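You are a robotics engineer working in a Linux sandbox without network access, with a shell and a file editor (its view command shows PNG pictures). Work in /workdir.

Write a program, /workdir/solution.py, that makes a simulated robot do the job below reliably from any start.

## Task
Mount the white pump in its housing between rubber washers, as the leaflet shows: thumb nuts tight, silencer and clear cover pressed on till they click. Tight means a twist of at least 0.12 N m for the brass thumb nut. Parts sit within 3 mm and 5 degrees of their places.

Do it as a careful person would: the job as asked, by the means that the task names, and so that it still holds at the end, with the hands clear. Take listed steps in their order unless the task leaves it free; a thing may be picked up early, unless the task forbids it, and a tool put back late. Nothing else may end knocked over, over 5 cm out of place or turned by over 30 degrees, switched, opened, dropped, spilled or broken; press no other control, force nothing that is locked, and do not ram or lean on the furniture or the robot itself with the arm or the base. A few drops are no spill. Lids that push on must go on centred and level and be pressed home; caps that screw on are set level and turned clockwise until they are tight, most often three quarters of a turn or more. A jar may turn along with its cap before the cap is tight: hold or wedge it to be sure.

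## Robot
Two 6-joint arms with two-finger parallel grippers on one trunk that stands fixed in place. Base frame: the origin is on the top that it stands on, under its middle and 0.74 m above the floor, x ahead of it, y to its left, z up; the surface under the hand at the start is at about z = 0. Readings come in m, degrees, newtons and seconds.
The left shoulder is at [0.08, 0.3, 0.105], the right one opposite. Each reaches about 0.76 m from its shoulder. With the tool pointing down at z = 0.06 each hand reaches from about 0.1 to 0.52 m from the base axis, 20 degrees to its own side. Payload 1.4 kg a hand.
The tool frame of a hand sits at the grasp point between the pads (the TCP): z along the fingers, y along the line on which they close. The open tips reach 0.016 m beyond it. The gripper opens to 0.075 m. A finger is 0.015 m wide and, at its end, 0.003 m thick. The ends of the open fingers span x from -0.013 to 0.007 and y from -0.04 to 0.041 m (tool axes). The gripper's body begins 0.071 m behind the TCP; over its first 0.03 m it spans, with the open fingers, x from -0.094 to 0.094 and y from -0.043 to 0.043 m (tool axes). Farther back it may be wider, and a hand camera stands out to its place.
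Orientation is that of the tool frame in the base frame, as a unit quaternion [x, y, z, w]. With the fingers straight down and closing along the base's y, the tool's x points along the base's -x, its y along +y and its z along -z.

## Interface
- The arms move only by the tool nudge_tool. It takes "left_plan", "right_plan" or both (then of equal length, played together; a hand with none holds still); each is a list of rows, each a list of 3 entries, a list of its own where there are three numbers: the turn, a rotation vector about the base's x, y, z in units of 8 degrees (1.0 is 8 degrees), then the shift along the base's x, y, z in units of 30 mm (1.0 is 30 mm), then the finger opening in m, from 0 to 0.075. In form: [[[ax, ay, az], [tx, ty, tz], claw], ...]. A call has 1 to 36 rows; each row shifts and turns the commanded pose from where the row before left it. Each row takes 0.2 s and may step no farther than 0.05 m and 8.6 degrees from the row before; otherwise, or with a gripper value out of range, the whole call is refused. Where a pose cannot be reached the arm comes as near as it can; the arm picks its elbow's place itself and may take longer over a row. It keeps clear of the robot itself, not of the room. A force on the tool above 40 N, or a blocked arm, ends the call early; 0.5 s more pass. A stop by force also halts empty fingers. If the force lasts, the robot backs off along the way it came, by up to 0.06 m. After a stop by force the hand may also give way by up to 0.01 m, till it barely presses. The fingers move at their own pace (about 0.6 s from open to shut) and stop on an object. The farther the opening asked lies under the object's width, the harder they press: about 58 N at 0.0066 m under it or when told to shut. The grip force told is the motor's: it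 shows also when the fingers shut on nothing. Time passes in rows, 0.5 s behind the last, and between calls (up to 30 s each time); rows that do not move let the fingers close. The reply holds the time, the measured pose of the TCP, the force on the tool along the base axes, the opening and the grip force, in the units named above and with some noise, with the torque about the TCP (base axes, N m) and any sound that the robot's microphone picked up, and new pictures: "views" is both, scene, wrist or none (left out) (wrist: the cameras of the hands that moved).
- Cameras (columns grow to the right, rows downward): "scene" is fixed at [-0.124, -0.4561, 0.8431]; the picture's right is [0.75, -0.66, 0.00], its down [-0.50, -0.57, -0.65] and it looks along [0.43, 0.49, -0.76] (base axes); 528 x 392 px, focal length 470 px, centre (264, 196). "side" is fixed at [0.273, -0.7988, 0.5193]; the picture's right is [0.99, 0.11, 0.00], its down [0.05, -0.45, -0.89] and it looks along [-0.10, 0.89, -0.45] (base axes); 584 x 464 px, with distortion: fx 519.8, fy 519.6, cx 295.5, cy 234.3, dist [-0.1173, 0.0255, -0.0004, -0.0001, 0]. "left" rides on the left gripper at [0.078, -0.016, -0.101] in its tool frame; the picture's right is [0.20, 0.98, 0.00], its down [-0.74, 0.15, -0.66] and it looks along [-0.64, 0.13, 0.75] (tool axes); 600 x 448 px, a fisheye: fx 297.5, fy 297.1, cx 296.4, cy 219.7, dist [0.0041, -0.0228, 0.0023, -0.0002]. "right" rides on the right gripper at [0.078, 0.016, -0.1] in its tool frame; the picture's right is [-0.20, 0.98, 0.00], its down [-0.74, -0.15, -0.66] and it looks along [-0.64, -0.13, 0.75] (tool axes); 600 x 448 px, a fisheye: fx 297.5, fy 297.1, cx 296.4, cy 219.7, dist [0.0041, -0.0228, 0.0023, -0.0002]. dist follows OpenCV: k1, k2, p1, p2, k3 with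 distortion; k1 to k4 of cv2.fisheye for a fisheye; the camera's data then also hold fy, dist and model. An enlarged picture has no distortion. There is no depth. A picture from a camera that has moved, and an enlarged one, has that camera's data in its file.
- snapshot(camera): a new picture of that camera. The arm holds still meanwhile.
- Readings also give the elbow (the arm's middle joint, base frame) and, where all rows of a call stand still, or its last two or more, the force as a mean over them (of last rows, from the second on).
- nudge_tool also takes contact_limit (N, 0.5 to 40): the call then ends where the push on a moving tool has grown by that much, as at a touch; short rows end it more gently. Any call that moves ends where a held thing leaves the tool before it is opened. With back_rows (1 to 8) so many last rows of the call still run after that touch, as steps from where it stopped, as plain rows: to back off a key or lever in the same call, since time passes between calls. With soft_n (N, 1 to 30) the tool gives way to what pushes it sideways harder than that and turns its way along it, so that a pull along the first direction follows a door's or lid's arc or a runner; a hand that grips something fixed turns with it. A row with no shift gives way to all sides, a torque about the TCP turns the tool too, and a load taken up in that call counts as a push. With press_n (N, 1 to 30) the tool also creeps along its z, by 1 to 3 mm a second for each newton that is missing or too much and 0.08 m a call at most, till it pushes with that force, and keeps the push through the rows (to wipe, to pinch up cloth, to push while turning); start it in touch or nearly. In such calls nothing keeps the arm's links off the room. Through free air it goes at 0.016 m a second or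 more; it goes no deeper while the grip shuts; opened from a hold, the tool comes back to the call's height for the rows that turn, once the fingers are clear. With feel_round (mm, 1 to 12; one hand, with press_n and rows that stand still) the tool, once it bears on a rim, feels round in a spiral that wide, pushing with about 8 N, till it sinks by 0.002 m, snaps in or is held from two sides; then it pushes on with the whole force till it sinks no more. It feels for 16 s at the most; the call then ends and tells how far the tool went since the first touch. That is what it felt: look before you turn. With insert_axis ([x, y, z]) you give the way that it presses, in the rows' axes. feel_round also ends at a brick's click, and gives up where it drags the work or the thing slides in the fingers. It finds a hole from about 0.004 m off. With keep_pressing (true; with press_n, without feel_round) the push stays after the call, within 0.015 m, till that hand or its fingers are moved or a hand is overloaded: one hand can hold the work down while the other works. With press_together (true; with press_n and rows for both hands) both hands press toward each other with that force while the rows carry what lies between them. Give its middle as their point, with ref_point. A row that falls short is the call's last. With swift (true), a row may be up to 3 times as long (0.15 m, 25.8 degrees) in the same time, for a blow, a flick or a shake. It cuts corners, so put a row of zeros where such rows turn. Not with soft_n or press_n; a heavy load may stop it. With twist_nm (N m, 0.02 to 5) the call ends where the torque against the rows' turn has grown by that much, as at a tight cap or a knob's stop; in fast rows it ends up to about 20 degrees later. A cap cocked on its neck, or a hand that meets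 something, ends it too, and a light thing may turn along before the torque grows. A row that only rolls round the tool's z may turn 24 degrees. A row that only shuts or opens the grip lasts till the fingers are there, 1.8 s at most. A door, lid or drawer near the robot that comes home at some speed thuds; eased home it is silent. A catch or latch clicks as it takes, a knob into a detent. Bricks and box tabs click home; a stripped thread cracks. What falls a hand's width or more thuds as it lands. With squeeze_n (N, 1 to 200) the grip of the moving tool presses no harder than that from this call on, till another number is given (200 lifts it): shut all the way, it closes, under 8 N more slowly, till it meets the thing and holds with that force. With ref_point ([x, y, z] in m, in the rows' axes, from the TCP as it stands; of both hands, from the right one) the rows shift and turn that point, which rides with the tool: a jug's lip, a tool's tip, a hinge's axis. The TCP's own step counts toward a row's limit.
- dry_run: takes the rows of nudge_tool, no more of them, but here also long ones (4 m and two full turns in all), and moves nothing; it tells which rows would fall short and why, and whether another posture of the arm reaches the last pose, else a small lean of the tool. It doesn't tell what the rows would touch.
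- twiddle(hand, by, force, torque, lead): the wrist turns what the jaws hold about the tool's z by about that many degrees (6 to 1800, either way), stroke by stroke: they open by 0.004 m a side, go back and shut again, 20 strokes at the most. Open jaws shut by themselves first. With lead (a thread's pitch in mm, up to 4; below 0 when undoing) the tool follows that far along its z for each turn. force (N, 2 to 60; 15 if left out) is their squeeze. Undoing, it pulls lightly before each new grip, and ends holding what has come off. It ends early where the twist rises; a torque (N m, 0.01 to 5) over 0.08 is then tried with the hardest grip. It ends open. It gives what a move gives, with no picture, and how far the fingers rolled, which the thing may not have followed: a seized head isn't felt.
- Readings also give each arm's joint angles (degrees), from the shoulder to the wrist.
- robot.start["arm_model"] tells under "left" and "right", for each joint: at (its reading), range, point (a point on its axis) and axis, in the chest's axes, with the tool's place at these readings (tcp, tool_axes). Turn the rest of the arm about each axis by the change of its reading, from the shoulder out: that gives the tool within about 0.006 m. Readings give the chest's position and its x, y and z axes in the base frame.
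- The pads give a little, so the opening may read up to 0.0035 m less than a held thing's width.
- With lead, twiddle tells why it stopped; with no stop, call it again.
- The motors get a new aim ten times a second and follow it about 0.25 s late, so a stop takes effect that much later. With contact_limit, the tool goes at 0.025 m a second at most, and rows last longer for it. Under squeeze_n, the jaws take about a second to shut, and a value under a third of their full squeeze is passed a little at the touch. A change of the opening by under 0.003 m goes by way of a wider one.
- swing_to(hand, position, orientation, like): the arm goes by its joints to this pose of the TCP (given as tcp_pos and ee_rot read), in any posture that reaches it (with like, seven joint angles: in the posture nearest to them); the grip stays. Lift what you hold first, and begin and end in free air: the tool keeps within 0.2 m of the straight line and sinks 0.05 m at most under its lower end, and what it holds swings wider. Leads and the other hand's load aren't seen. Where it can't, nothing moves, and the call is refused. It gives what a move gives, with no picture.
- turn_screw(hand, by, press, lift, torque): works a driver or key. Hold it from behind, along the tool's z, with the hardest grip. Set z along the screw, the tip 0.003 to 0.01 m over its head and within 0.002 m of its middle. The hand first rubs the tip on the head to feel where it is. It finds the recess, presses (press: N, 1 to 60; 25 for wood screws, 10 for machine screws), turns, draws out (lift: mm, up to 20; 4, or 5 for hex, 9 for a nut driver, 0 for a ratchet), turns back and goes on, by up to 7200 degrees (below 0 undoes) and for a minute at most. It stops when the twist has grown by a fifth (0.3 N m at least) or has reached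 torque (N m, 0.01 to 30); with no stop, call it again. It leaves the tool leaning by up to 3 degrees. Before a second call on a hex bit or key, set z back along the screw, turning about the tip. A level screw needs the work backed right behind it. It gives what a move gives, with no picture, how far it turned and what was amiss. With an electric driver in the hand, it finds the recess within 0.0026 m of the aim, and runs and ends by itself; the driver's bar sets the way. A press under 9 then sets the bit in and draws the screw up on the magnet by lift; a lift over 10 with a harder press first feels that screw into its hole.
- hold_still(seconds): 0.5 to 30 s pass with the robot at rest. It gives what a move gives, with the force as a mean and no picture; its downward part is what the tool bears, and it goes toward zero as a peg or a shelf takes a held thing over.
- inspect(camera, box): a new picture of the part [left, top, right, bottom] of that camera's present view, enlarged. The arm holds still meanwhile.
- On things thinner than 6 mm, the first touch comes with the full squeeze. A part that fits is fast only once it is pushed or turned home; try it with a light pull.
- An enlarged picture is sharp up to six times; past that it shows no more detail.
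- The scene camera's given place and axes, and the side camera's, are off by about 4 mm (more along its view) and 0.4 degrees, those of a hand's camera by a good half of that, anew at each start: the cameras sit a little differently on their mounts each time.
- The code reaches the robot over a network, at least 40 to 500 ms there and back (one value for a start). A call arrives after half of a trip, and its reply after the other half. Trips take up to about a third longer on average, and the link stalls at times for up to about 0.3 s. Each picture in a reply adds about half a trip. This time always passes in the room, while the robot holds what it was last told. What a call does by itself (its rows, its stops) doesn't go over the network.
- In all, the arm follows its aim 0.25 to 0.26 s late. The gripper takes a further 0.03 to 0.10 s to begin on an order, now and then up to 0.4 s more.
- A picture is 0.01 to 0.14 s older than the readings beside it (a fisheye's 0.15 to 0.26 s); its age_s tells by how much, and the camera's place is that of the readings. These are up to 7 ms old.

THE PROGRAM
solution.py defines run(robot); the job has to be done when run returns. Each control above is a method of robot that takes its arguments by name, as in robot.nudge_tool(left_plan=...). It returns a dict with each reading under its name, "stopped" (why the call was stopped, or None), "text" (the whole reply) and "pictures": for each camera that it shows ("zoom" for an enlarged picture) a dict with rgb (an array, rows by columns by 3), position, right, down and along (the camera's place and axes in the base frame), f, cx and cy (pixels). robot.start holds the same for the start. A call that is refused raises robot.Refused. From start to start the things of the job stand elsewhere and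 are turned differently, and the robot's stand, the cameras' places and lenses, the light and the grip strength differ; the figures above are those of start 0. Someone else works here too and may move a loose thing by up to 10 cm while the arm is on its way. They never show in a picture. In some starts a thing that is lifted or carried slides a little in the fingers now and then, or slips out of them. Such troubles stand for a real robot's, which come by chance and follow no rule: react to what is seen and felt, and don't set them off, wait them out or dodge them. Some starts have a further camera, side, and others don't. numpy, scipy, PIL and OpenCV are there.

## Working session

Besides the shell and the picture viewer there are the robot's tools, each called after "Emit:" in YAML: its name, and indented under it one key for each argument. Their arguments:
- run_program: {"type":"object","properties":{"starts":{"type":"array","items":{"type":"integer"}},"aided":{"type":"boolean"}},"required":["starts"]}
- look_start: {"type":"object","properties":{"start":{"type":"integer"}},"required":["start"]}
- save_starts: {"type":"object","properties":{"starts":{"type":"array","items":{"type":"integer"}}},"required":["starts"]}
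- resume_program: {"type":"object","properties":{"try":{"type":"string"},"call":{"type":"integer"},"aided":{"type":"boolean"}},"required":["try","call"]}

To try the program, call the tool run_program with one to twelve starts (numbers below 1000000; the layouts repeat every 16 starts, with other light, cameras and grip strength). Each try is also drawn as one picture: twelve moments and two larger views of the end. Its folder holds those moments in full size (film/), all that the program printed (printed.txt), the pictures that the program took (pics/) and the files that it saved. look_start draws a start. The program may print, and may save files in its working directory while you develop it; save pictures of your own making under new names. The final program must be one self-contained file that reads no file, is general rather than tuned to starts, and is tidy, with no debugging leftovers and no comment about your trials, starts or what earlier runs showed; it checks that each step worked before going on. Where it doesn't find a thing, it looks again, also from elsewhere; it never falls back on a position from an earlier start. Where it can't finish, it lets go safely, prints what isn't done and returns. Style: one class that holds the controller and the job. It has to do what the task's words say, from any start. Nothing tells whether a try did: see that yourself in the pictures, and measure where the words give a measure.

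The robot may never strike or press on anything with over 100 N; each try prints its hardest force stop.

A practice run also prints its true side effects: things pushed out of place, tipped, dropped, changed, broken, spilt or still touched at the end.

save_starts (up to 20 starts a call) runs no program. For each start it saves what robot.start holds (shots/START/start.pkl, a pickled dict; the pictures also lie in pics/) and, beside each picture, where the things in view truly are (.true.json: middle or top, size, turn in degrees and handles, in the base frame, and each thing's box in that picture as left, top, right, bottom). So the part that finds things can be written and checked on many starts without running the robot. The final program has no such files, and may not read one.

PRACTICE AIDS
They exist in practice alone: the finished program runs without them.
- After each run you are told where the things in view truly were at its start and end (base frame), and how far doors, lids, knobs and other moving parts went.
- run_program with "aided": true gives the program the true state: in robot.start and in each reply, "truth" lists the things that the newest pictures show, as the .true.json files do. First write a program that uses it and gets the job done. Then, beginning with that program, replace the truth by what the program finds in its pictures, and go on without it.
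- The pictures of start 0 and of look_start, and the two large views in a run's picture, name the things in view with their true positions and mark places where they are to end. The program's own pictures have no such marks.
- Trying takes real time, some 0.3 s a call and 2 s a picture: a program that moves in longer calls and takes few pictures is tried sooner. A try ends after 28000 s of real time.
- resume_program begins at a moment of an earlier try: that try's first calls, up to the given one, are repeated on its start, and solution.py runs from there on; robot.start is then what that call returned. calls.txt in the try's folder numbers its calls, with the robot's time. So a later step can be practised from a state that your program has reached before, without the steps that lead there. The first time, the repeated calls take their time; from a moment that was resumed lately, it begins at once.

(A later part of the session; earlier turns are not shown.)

View /workdir/runs/030_start54/film.png

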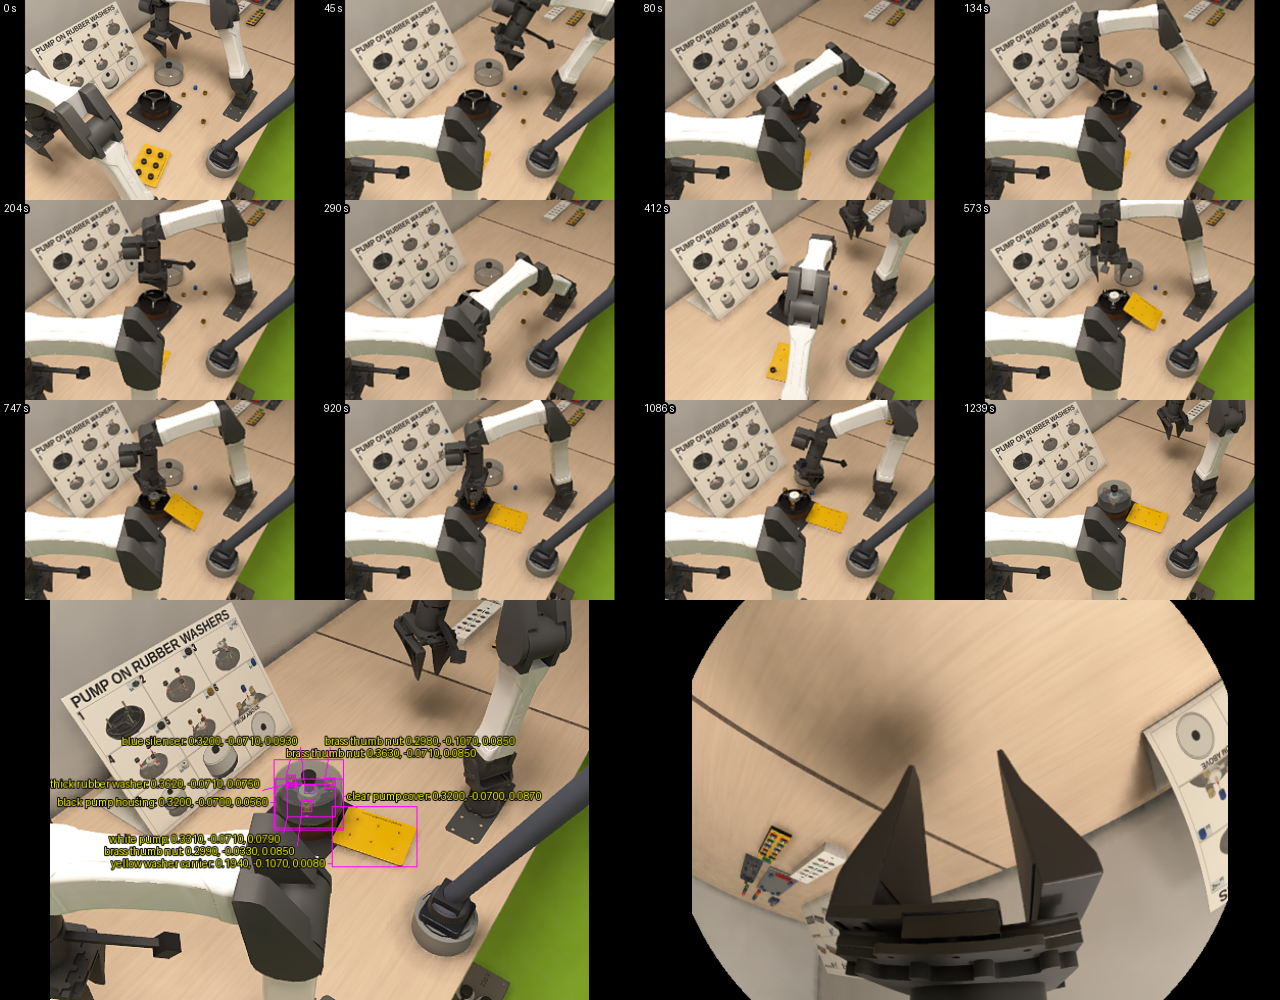

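```bash
cd /workdir && sed -n 293,350p runs/030_start54/log.txt | cut -c1-190; ls runs/030_start54/fit | awk '$0>"0257" && $0<"0285"' | tr '\n' ' '; cat tmp/raw.py
```

```text
#256 GRIP washer [220.5 187.2   6. ]  left yaw -80 tilt 18 dry runs 2
#258   washer_s 0.69/1.00 x3 warm 0.35 1.00 L29 at [219.6 188.2  10.9] moved [-0.9  1.   0.5]mm [ 0.5  0.2 -0. ]deg
#258   washer_s 0.69/1.00 x3 warm 0.35 1.00 L29 at [219.6 188.3  11.1] moved 
#258   washer_s 0.69/1.00 x3 warm 0.34 1.00 L29 at [219.7 188.2  10.9] moved 
#258   washer_s 0.68/1.00 x3 warm 0.34 1.00 L29 at [219.6 188.2  10.9] moved 
#258   washer_s 0.70/1.00 x3 warm 0.35 1.00 L29 at [219.7 188.2  10.9] moved 
#258   washer_s 0.70/1.00 x3 warm 0.34 1.00 L29 at [219.6 188.5  11.2] moved 
#258   washer_s 0.70/1.00 x3 warm 0.35 1.00 L29 at [219.5 188.6  11.3] moved 
#258   washer_s_91_-66 0.51/1.00 x3 warm 0.34 1.00 L29 at [218.6 190.8  13.4] moved 
#258   washer_s_89_18 0.18/1.00 x3 warm 1.36 0.15 L68 at [233.7 181.2  13.3] moved 
#258   washer_s_89_107 0.33/1.00 x3 warm 0.35 1.00 L29 at [218.8 190.8  13.4] moved 
#258 MEAS washer True [219.6 188.2  10.9] [ 0.   -0.01  1.  ] TRUTH [221. 185.  10.] tilt 0 yaw 34.0
#259 settle x1 [-1.  -0.4  0.2]mm [-0.1  0.5 -0.1]deg
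#260   washer_s 0.63/1.00 x3 warm 0.35 1.00 L27 at [219.7 187.8  10.7] moved [ 0.  -0.5 -0.2]mm [0.  0.1 0. ]deg
#260 MEAS washer True [219.7 187.8  10.7] [ 0.   -0.01  1.  ] TRUTH [221. 185.  10.] tilt 0 yaw 34.0
#261 settle x1 [0.2 0.2 0.4]mm [ 0.1  0.  -0.1]deg
#264   washer 0.53/0.86 warm 0.36 1.00 L21 at [220.  188.8  37.1] moved [1.8 0.4 0.7]mm [ 0.2 -1.3 -1.7]deg
#264   washer_s 0.57/0.85 x3 warm 0.36 1.00 L22 at [219.7 190.2  38.1] moved [1.4 1.9 1.8]mm [ 0.9 -1.6 -2.3]deg
#264 HELD w 0.0204 [ 1.8  1.8 17.3]mm [-13.4  14.6 -77.8]deg
#266 housing left 0.52/0.75 [-0.4  0.2 -0.3]mm [ 0.1 -0.3  0.7]deg 
#266   washer 0.26/0.80 warm 0.30 1.00 L26 at [ 304.5 -104.2  109.3] moved [0.2 0.1 0. ]mm [-0. -0.  0.]deg
#266   washer_s 0.44/0.71 x3 warm 0.32 1.00 L25 at [ 300.9 -105.3  108.8] moved [-3.8 -0.6 -0.5]mm [3.9 3.9 1.8]deg
#267 settle x1 [0.1 0.  0.8]mm [ 0.2 -0.2  0.1]deg
#268 housing left 0.53/0.67 [-0.3  0.4 -0.8]mm [0.2 0.1 0.2]deg 
#268   washer 0.44/0.71 warm 0.31 1.00 L23 at [ 303.4 -103.7   96.8] moved [ 0.2  0.1 -0. ]mm [-0.1  0.   0.1]deg
#268   washer_s 0.49/0.71 x3 warm 0.32 1.00 L22 at [ 304.8 -105.3   95.6] moved [ 1.6 -1.6 -1.3]mm [-3.1  0.4  2.3]deg
#268 LINED x3 [ 0.4  0.2 -0.1]mm [ 0.2 -0.1  0.4]deg
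#269 SINK to 78.9: z 91.0 [ 0.2  0.3 20.8]mm [-1.  -0.8  0.3]deg strain [  0.1  -0.6 -12.1] F [-0.4, -2.3, 4.7] w 0.0169 
#270 STIR z 91.0
#271 SINK to 81.9: z 90.5 [ 0.9 -1.3 20.3]mm [-1.  -0.6  0.1]deg strain [ -0.7   0.3 -20.5] F [-3.0, 3.5, 2.9] w 0.0169 
#274 housing left 0.53/0.69 [-0.1  1.1  0.1]mm [-0.  -0.  -0.7]deg 
#274   washer 0.53/0.71 warm 0.32 1.00 L22 at [ 303.9 -103.   102.9] moved [0.2 0.  0. ]mm [0.  0.1 0.1]deg
#274   washer_s 0.59/0.71 x3 warm 0.32 1.00 L21 at [ 305.1 -104.5  101.8] moved [ 1.2 -1.6 -1.1]mm [-1.6  2.1  3.1]deg
#276 settle x2 [-0.   0.1  1.5]mm [ 0.2 -0.1 -0.1]deg
#277 housing left 0.53/0.66 [0.1 0.6 0.2]mm [ 0.   0.  -0.1]deg 
#277   washer 0.44/0.70 warm 0.32 1.00 L21 at [ 303.1 -103.6   98.3] moved [ 0.   0.1 -0.1]mm [-0.  0.  0.]deg
#277   washer_s 0.57/0.70 x3 warm 0.32 1.00 L21 at [ 305.3 -105.6   96.6] moved [ 2.2 -2.1 -1.8]mm [-2.5  0.9  2.5]deg
#279 settle x2 [ 0.1 -0.   0.2]mm [-0.1  0.2  0.2]deg
#280 housing left 0.54/0.69 [-0.2 -0.2 -0.2]mm [-0. -0.  0.]deg 
#280   washer 0.57/0.71 warm 0.31 1.00 L20 at [ 303.  -104.5   97. ] moved [-0.  -0.1 -0. ]mm [-0.   0.   0.1]deg
#280   washer_s 0.60/0.71 x3 warm 0.31 1.00 L20 at [ 304.6 -106.6   95.3] moved [ 1.5 -2.3 -1.7]mm [-1.7  0.2  1.1]deg
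#280 LINED x7 [ 0.1 -0.6  0.1]mm [-0.2  0.2  0.2]deg
#281 SINK to 78.9: z 88.4 [-0.7  0.3 18.2]mm [ 0.2 -0.3  0.1]deg strain [ 0.8 -0.2 -9.5] F [2.5, -4.7, 7.1] w 0.0169 
#282 STIR z 73.0
#283 SINK to 68.2: z 72.7 [-1.2  1.4  2.5]mm [ 0.1 -0.2 -0.1]deg strain [  2.1  -1.6 -14. ] F [0.2, -2.4, 1.9] w 0.0169 
#284 SINK to 68.2: z 72.2 [-1.1  1.1  2. ]mm [ 0.  -0.1  0. ]deg strain [  3.2  -2.7 -18. ] F [1.0, -0.8, 3.3] w 0.0169 
#285 SINK to 68.2: z 72.0 [-1.   1.   1.8]mm [ 0.  -0.1  0. ]deg strain [  4.3  -3.7 -21.8] F [0.9, -2.7, 4.6] w 0.0169 
#286 SINK to 68.2: z 71.6 [-0.7  0.9  1.4]mm [-0.  -0.2  0. ]deg strain [  5.1  -4.5 -25.2] F [0.6, -1.4, 7.3] w 0.0169 
#290 housing left 0.57/0.72 [-0.6 -0.   0.1]mm [-0.1 -0.  -0.1]deg 
#290 SEEN washer 0.0 [43, 241]
#290 STATE == 10 mount a nut t=511 real=699
#290 GRIP nut [ 273.9 -201.9    1.7]  right yaw 25 tilt 4 dry runs 0
#293   nut_s 0.65/1.00 x3 warm 1.61 1.00 L60 at [ 274.6 -201.1    5.2] moved [ 0.7  0.8 -2.5]mm [-0.2  0.9 -0. ]deg
#294 settle x1 [0.3 0.2 0.2]mm [ 0.  -0.  -0.2]deg
#295   nut_s 0.52/1.00 x3 warm 1.76 1.00 L45 at [ 274.6 -200.2    4.9] moved [-0.   0.9 -0.3]mm [-0.2  0.6 -0. ]deg
#298 settle x3 [-1.1  0.2 -1.1]mm [-0.3 -0.   0.1]deg
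#301   nut 0.65/0.73 warm 1.74 1.00 L37 at [ 274.6 -200.6   32.2] moved [ 0.1 -0.1  0.2]mm [-0.2  0.1  0.1]deg
#301   nut_s 0.65/0.73 x3 warm 1.74 1.00 L37 at [ 274.6 -200.7   32.2] moved [ 0.1 -0.1  0.3]mm [-0.2  0.1  0.1]deg
0258_washer_s.jpg 0258_washer_s_89_107.jpg 0258_washer_s_89_18.jpg 0258_washer_s_91_-66.jpg 0260_washer_s.jpg 0264_washer.jpg 0264_washer_s.jpg 0266_housing.jpg 0266_washer.jpg 0266_washer_s.jpg 0268_housing.jpg 0268_washer.jpg 0268_washer_s.jpg 0274_housing.jpg 0274_washer.jpg 0274_washer_s.jpg 0277_housing.jpg 0277_washer.jpg 0277_washer_s.jpg 0280_housing.jpg 0280_washer.jpg 0280_washer_s.jpg import sys,pickle,cv2,numpy as np,glob
ims=[]; cache={}
for a in sys.argv[2:]:
    run,n=a.split(':')
    if run not in cache: cache[run]=pickle.load(open(glob.glob(f'/workdir/runs/{run}*')[0]+'/log.pkl','rb'))
    im=cv2.imdecode(list(cache[run][int(n)][2]['pictures'].values())[0]['rgb'],1)[:,:,::-1]
    h=int(sys.argv[1]); im=cv2.resize(im[300-h:300+h,300-h:300+h],(300,300),interpolation=cv2.INTER_AREA)
    im=(255*(im/255.)**.7).astype(np.uint8).copy(); cv2.putText(im,a,(3,13),0,.45,(0,255,0),1,cv2.LINE_AA); ims.append(im)
while len(ims)%4: ims.append(ims[0]*0)
cv2.imwrite('/workdir/tmp/m.png',np.vstack([np.hstack(ims[i:i+4]) for i in range(0,len(ims),4)]))
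```

```bash
cd /workdir && python tmp/raw.py 300 030_start54:258 030_start54:260 030_start54:264 030_start54:266 030_start54:268 030_start54:277 030_start54:290 030_start54:222
```

```text
(no output)
```

View /workdir/tmp/m.png

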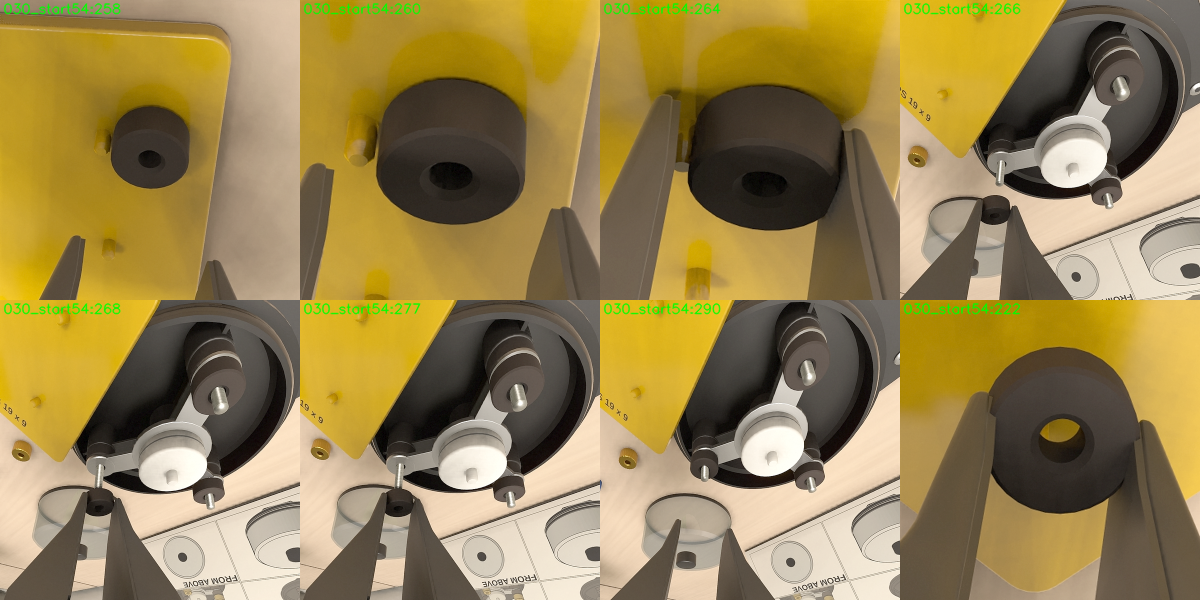

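```bash
cd /workdir && python - <<'EOF'
import re,glob,numpy as np,collections
W=collections.defaultdict(list)
for f in glob.glob('runs/02[39]*/log.txt')+glob.glob('runs/030*/log.txt'):
    kind=None
    for l in open(f):
        m=re.match(r'#\d+ GRIP (\w+)',l)
        if m: kind=m[1]
        m=re.match(r'#(\d+) HELD w ([\d.]+)',l)
        if m: W[kind].append((float(m[2])*1000,f[5:16],m[1]))
for k,v in W.items():
    v.sort(); print(k,len(v),np.percentile([x[0] for x in v],[0,5,50,95]).round(1),v[-6:],v[:3])
EOF
for r in 030_start52 030_start54 030_start58 030_start62; do echo == $r; grep -n -B4 "do not get about\|passed its limit at" runs/$r/log.txt | grep -v "^[0-9]*-#[0-9]*   " | cut -c1-170; done
```

```text
washer 217 [16.9 17.  17.4 18.1] [(18.2, '029_start49', '214'), (18.2, '029_start50', '83'), (18.2, '030_start50', '89'), (18.2, '030_start62', '296'), (20.400000000000002, '030_start54', '264'), (20.400000000000002, '030_start60', '207')] [(16.9, '023_start58', '52'), (16.9, '029_start54', '212'), (16.9, '029_start54', '268')]
pump 31 [34.4 34.6 34.8 34.9] [(34.9, '023_start54', '131'), (34.9, '023_start55', '156'), (34.9, '023_start56', '132'), (34.9, '029_start49', '145'), (34.9, '029_start58', '181'), (34.9, '030_start49', '148')] [(34.4, '029_start57', '143'), (34.6, '023_start50', '133'), (34.6, '023_start57', '155')]
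nut 129 [15.6 16.  16.3 17. ] [(17.0, '030_start63', '309'), (17.0, '030_start64', '316'), (17.1, '023_start42', '403'), (17.1, '030_start61', '263'), (17.1, '030_start62', '348'), (17.2, '030_start50', '372')] [(15.6, '030_start62', '385'), (15.8, '029_start59', '455'), (15.8, '030_start64', '337')]
silencer 51 [14.7 14.8 14.9 15.2] [(15.2, '023_start57', '525'), (15.2, '029_start57', '516'), (15.2, '030_start52', '608'), (15.2, '030_start60', '640'), (15.2, '030_start60', '657'), (15.2, '030_start61', '545')] [(14.7, '023_start42', '634'), (14.7, '029_start59', '610'), (14.8, '023_start52', '433')]
cover 23 [26.6 26.7 26.8 27. ] [(26.9, '029_start59', '645'), (26.9, '030_start49', '744'), (26.9, '030_start63', '516'), (26.9, '030_start64', '581'), (27.0, '030_start61', '581'), (27.0, '030_start62', '816')] [(26.599999999999998, '023_start58', '529'), (26.700000000000003, '023_start42', '662'), (26.700000000000003, '030_start58', '802')]
== 030_start52
254-#222 STATE == 10 mount a nut t=415 real=532
255-#222 GRIP nut [ 330.3 -126.7    1.1]  right yaw -72 tilt 2 dry runs 0
257-#228 settle x3 [6.  7.9 8.9]mm [ 1.9 -1.7  0.2]deg
258:mount a nut: the fingers do not get about the part
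--
423-#286 MEAS nut True [ 209.8 -233.2    5.9] [0.01 0.01 1.  ] TRUTH [ 211. -227.    6.] tilt 0 yaw 96.0
424:  #287 nudge_tool stopped: stopped in row 4 (right hand): the force on the tool passed its limit at 48 N (the readings are from after the stop); the commanded pose is
425-  #287 TEXT stops so far: 1, the hardest at 48 N
426:mount a nut: stopped in row 4 (right hand): the force on the tool passed its limit at 48 N (the readings are from after the stop); the commanded pose is now the measu
--
579-  #350 TEXT stops so far: 1, the hardest at 48 N
580-  #351 TEXT stops so far: 1, the hardest at 48 N
581-  #352 TEXT stops so far: 1, the hardest at 48 N
582-#352 settle x3 [-5.1 -0.3  9.2]mm [0.6 1.  0. ]deg
583:mount a nut: the fingers do not get about the part
584:  #353 nudge_tool stopped: stopped in row 1 (right hand): the force on the tool passed its limit at 40 N (the readings are from after the stop); the commanded pose is
585-  #353 TEXT stops so far: 2, the hardest at 48 N
586:a view is left out: stopped in row 1 (right hand): the force on the tool passed its limit at 40 N (the readings are from after the stop); the commanded pose is now th
--
1041-  #574 TEXT stops so far: 2, the hardest at 48 N
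1042-  #575 TEXT stops so far: 2, the hardest at 48 N
1043-  #576 TEXT stops so far: 2, the hardest at 48 N
1044-#576 settle x3 [-0.8  0.2 -3.8]mm [-0.1  0.3  0.2]deg
1045:mount a silencer: the fingers do not get about the part
== 030_start54
370-#311 settle x1 [-0.2 -0.7 -0.4]mm [-0.4 -0.1  0.3]deg
372-#315 settle x3 [ 1.4 -0.5  3.7]mm [ 0.3 -0.4 -0. ]deg
373:mount a nut: the fingers do not get about the part
== 030_start58
197-#200 settle x1 [ 1.9 -0.3  1.3]mm [-0.  -0.1 -0. ]deg
199-  #204 TEXT left hand out of reach, approached as far as the arm can: row 1 (row 1: the arm would meet the robot's body; short by 0.003 m and 1.0 degrees)
200-#204 settle x3 [ 4.9 -3.1 -0.6]mm [-0.5 -0.6 -0.6]deg
201:mount a washer: the fingers do not get about the part
--
314-#244 settle x1 [-1.   0.1 -1.7]mm [ 0.2  0.7 -0.2]deg
316-#248 settle x3 [ 1.1 -1.   3.4]mm [-0.5 -0.5  0. ]deg
317:mount a washer: the fingers do not get about the part
--
555-#378 settle x2 [ 0.4  0.4 -0.4]mm [-0.1  0.1  0.1]deg
557-#379 MEAS nut True [ 259.2 -137.2    4.7] [0.   0.01 1.  ] TRUTH [ 269. -128.    6.] tilt 0 yaw -109.0
558-#382 settle x3 [-0.7  1.6  3. ]mm [ 0.7 -0.2  0.5]deg
559:mount a nut: the fingers do not get about the part
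--
798-#479 settle x1 [ 0.5  0.8 -0.4]mm [-0.   0.1  0.1]deg
800-#480 MEAS nut True [ 294.3 -153.7    5.5] [0.02 0.02 1.  ] TRUTH [ 305. -143.    6.] tilt 180 yaw -138.0
801-#483 settle x3 [1.8 2.2 8.1]mm [ 1.3 -0.7  0. ]deg
802:mount a nut: the fingers do not get about the part
== 030_start62
207-  #202 TEXT left hand out of reach, approached as far as the arm can: row 1 (row 1: the arm would meet the robot's body; short by 0.012 m and 0.0 degrees)
208-  #203 TEXT left hand out of reach, approached as far as the arm can: row 1 (row 1: the arm would meet the robot's body; short by 0.009 m and 0.0 degrees)
209-  #204 TEXT left hand out of reach, approached as far as the arm can: row 1 (row 1: the arm would meet the robot's body; short by 0.007 m and 0.0 degrees)
210-#204 settle x3 [ 1.2 -0.5 11.5]mm [ 0.1 -0.2  0. ]deg
211:mount a washer: the fingers do not get about the part
```

```bash
cd /workdir && grep -v "^#[0-9]*   \|TEXT stops so far" runs/030_start52/log.txt | awk '/#222 STATE/,/#372/' | grep -v "housing right\|housing left" | cut -c1-200; grep FOUND runs/030_start52/log.txt | head -2
```

```text
#222 STATE == 10 mount a nut t=415 real=532
#222 GRIP nut [ 330.3 -126.7    1.1]  right yaw -72 tilt 2 dry runs 0
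#228 settle x3 [6.  7.9 8.9]mm [ 1.9 -1.7  0.2]deg
mount a nut: the fingers do not get about the part
#231 MEAS silencer False [298. 208.   8.] [0. 0. 1.] TRUTH [ 356. -357.    8.] tilt 0 yaw 111.0
#232 MEAS silencer False [286.  56.   8.] [0. 0. 1.] TRUTH [ 356. -357.    8.] tilt 0 yaw 111.0
#233 MEAS cover True [ 283.5 -230.    36.8] [ 0.01 -0.01  1.  ] TRUTH [ 284. -225.   36.] tilt 0 yaw -96.0
#233 LOOK right [200.9 -48.2 135.3] 59 zooms 3 lacking {'nut': 2, 'silencer': 1}
#236 MEAS nut True [ 211.5 -231.7    6.9] [ 0.   -0.01  1.  ] TRUTH [ 211. -227.    6.] tilt 0 yaw 96.0
#237 MEAS nut True [ 180.5 -177.     7.7] [-0.02 -0.01  1.  ] TRUTH [ 179. -174.    6.] tilt 0 yaw -96.0
#238 MEAS silencer True [ 352.4 -365.7    7.8] [0. 0. 1.] TRUTH [ 356. -357.    8.] tilt 0 yaw 111.0
#238 LOOK right [ 297.6 -101.4  159.8] -4 zooms 3 lacking {}
   FOUND nut[ 330 -131    0] cov[ 283 -230    1] nut[ 212 -232    1] nut[ 181 -177    2] sil[ 352 -366    0]
#238 GRIP nut [ 329.5 -131.4   -0.3]  right yaw 17 tilt 4 dry runs 0
#241 settle x1 [ 0.3 -1.9  1.1]mm [-0.1 -0.1 -0.5]deg
#244 settle x2 [-0.4 -0.7 -0.7]mm [-0.1  0.2  0.1]deg
#247 HELD w 0.017 [ 0.9 -0.1 17.8]mm [ 0.8  4.8 16.9]deg
DROP nut [ 329.7 -130.2   72.4] 1
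mount a nut: the nut slipped out of the fingers
#252 MEAS nut True [ 329.8 -130.2    6.5] [-0.  0.  1.] TRUTH [ 326. -122.    6.] tilt 0 yaw -111.0
#252 LOOK right [ 244.4 -144.1  158.3] 85 zooms 1 lacking {}
   FOUND cov[ 283 -230    1] nut[ 212 -232    1] nut[ 181 -177    2] sil[ 352 -366    0] nut[ 330 -130    0]
  #253 TEXT right hand would fall short: row 6 (row 6: the arm would meet the robot's body; short by 0.016 m and 0.0 degrees; no clear posture reaches the last po
  #255 TEXT right hand would fall short: row 6 (row 6: the arm would meet the robot's body; short by 0.027 m and 0.0 degrees; no clear posture reaches the last po
  #256 TEXT right hand would fall short: row 6 (row 6: the arm would meet the robot's body; short by 0.026 m and 0.0 degrees; no clear posture reaches the last po
#256 GRIP nut [ 180.6 -176.9    1.7]  right yaw 46 tilt 0 dry runs 4
#258 MEAS nut True [ 179.7 -177.1    6.6] [0.01 0.   1.  ] TRUTH [ 179. -174.    6.] tilt 0 yaw -96.0
#259 settle x1 [ 0.6 -1.3  0.4]mm [-0.1 -0.4 -0.3]deg
#260 MEAS nut True [ 179.4 -177.     6.5] [0.01 0.01 1.  ] TRUTH [ 179. -174.    6.] tilt 0 yaw -96.0
#261 settle x1 [ 0.2 -0.2  0.7]mm [-0.   0.2  0.3]deg
#264 HELD w 0.0168 [ 0.1 -0.1 18.3]mm [ 0.4  0.8 45.8]deg
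#269 settle x3 [-0.2  0.4 -2.5]mm [-0.1  0.2  0.2]deg
#273 settle x3 [-0.3  0.4  0.9]mm [ 0.  -0.1  0. ]deg
#274 LINED x9 [-0.4  0.7  0.7]mm [ 0.1 -0.1  0.1]deg
#275 SINK to 78.9: z 83.8 [0.5 0.2 4.6]mm [ 0.2 -0.2 -0.1]deg strain [-0.5 -0.1 -4.9] F [4.2, 3.5, 4.4] w 0.0168 
#279 SEEN nut 4.6 []
#279 STATE == 11 mount a nut t=534 real=700
  #280 TEXT right hand would fall short: row 11 (row 11: the arm would meet the robot's body; short by 0.01 m and 0.0 degrees; no clear posture reaches the last p
#284 GRIP nut [ 211.5 -231.7    0.9]  right yaw 84 tilt 2 dry runs 5
#286 MEAS nut True [ 209.8 -233.2    5.9] [0.01 0.01 1.  ] TRUTH [ 211. -227.    6.] tilt 0 yaw 96.0
  #287 nudge_tool stopped: stopped in row 4 (right hand): the force on the tool passed its limit at 48 N (the readings are from after the stop); the commanded pose is now the measured one
mount a nut: stopped in row 4 (right hand): the force on the tool passed its limit at 48 N (the readings are from after the stop); the commanded pose is now the measured one
#290 MEAS nut True [ 328.9 -128.7    6.2] [ 0.01 -0.    1.  ] TRUTH [ 326. -122.    6.] tilt 0 yaw -111.0
#291 MEAS silencer True [ 352.9 -365.     7. ] [0. 0. 1.] TRUTH [ 356. -357.    8.] tilt 0 yaw 111.0
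#292 MEAS cover True [ 283.7 -231.    36.4] [0.01 0.   1.  ] TRUTH [ 284. -225.   36.] tilt 0 yaw -95.0
#292 LOOK right [184.2 -89.7 153.1] 16 zooms 3 lacking {}
   FOUND nut[ 210 -233    0] nut[ 329 -129    0] sil[ 353 -365   -1] cov[ 283 -231    0]
  #298 TEXT right hand would fall short: row 7 (row 7: the arm would meet the robot's body; short by 0.013 m and 0.0 degrees; no clear posture reaches the last po
  #300 TEXT right hand would fall short: row 8 (row 8: the arm would meet the robot's body; short by 0.027 m and 0.0 degrees; no clear posture reaches the last po
  #302 TEXT right hand would fall short: row 8 (row 8: the arm would meet the robot's body; short by 0.044 m and 0.0 degrees; no clear posture reaches the last po
  #303 TEXT right hand would fall short: row 8, 9 (row 8: the arm would meet the robot's body; short by 0.016 m and 0.0 degrees; no clear posture reaches the last
#304 GRIP nut [ 209.8 -233.2   -0.1]  right yaw -6 tilt 30 dry runs 12
#306 MEAS nut True [ 210.7 -234.     7. ] [0.01 0.   1.  ] TRUTH [ 211. -227.    6.] tilt 0 yaw 96.0
#308 settle x2 [-0.3  0.4 -1.5]mm [0.1 0.  0.3]deg
#309 MEAS nut True [ 207.2 -233.9    7.2] [0.03 0.01 1.  ] TRUTH [ 211. -227.    6.] tilt 0 yaw 96.0
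#312 settle x3 [-0.8 -0.9  0.3]mm [-0.4  0.1 -0.2]deg
mount a nut: the nut slipped out of the fingers
#317 MEAS nut True [ 208.  -227.8    6.1] [0.01 0.   1.  ] TRUTH [ 208. -223.    6.] tilt 0 yaw 110.0
#317 LOOK right [180.2 -92.3 159.7] 15 zooms 1 lacking {}
   FOUND nut[ 329 -129    0] sil[ 353 -365   -1] cov[ 283 -231    0] nut[ 208 -228    0]
#317 GRIP nut [ 328.9 -128.7    0.2]  right yaw 18 tilt 2 dry runs 0
#319 MEAS nut True [ 329.  -129.8    6. ] [0.02 0.01 1.  ] TRUTH [ 326. -122.    6.] tilt 0 yaw -111.0
#320 settle x1 [ 0.1 -0.1  1.6]mm [-0.1 -0.1  0.1]deg
#321 MEAS nut True [ 328.6 -129.3    5.6] [0.03 0.02 1.  ] TRUTH [ 326. -122.    6.] tilt 0 yaw -111.0
#323 settle x2 [ 0.4 -0.9 -0.2]mm [0.  0.1 0.1]deg
#326 HELD w 0.017 [-1.1 -0.1 17.1]mm [ 0.2  2.9 17.7]deg
#331 settle x3 [-0.2  0.8  0.5]mm [ 0.2 -0.3  0.2]deg
#335 settle x3 [ 0.5 -1.3  1.5]mm [ 0.2 -0.  -0.1]deg
#338 settle x2 [ 0.6 -0.1  0.3]mm [ 0.2 -0.   0.1]deg
#339 LINED x12 [ 0.6  0.7 -0.4]mm [ 0.2  0.1 -0. ]deg
#340 SINK to 78.9: z 83.8 [ 0.2 -1.1  4.6]mm [ 0.2 -0.4 -0.1]deg strain [-0.   1.1 -4.9] F [3.0, 3.4, 4.7] w 0.0168 
#344 SEEN nut 5.2 []
#344 STATE == 12 mount a nut t=641 real=874
#347 GRIP nut [ 208.  -227.8    0.1]  right yaw -4 tilt 4 dry runs 3
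#349 MEAS nut True [ 205.6 -230.1    6.1] [ 0.03 -0.    1.  ] TRUTH [ 208. -223.    6.] tilt 0 yaw 110.0
#352 settle x3 [-5.1 -0.3  9.2]mm [0.6 1.  0. ]deg
mount a nut: the fingers do not get about the part
  #353 nudge_tool stopped: stopped in row 1 (right hand): the force on the tool passed its limit at 40 N (the readings are from after the stop); the commanded pose is now the measured one
a view is left out: stopped in row 1 (right hand): the force on the tool passed its limit at 40 N (the readings are from after the stop); the commanded pose is now the measured one
#356 MEAS silencer True [ 350.9 -368.4    7.4] [0.01 0.01 1.  ] TRUTH [ 356. -357.    8.] tilt 0 yaw 111.0
#357 MEAS cover True [ 288.7 -235.5   36.2] [0.01 0.02 1.  ] TRUTH [ 290. -225.   36.] tilt 0 yaw -96.0
#357 LOOK right [ 235.  -299.4  158.7] 0 zooms 2 lacking {}
   FOUND nut[ 205 -230    0] sil[ 351 -368   -1] cov[ 288 -236    0]
  #358 TEXT right hand would fall short: row 7 (row 7: the arm would meet the robot's body; short by 0.02 m and 0.0 degrees; no clear posture reaches the last pos
  #359 TEXT right hand would fall short: row 7 (row 7: the arm would meet the robot's body; short by 0.028 m and 0.0 degrees; no clear posture reaches the last po
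  #367 TEXT right hand would fall short: row 11 (row 11: the arm would meet the robot's body; short by 0.012 m and 0.0 degrees; no clear posture reaches the last 
  #368 TEXT right hand would fall short: row 12 (row 12: the arm would meet the robot's body; short by 0.026 m and 0.0 degrees; no clear posture reaches the last 
  #369 TEXT right hand would fall short: row 9 (row 9: the arm would meet the robot's body; short by 0.039 m and 0.0 degrees; no clear posture reaches the last po
#370 GRIP nut [ 205.4 -230.1    0.1]  right yaw -4 tilt 30 dry runs 13
#372 MEAS nut True [ 206.6 -230.7    6.7] [0.01 0.   1.  ] TRUTH [ 208. -223.    6.] tilt 0 yaw 110.0
   FOUND was[291 135   7] was[249 138   7] was[294 176   8] was[246  97   7] was[288  93   7] nut[ 330 -127    1] pum[401 137   2] was[252 179   8] nut[ 181 -176    1] nut[ 215 -226    3] sil[ 356 -365   -3] cov[ 365 -235   -1]
   FOUND was[291 135   7] was[249 138   7] was[294 176   8] nut[ 330 -127    1] pum[401 137   2] was[252 179   8] nut[ 181 -176    1] nut[ 215 -226    3] sil[ 356 -365   -3] cov[ 365 -235   -1] was[248  99  11]
```

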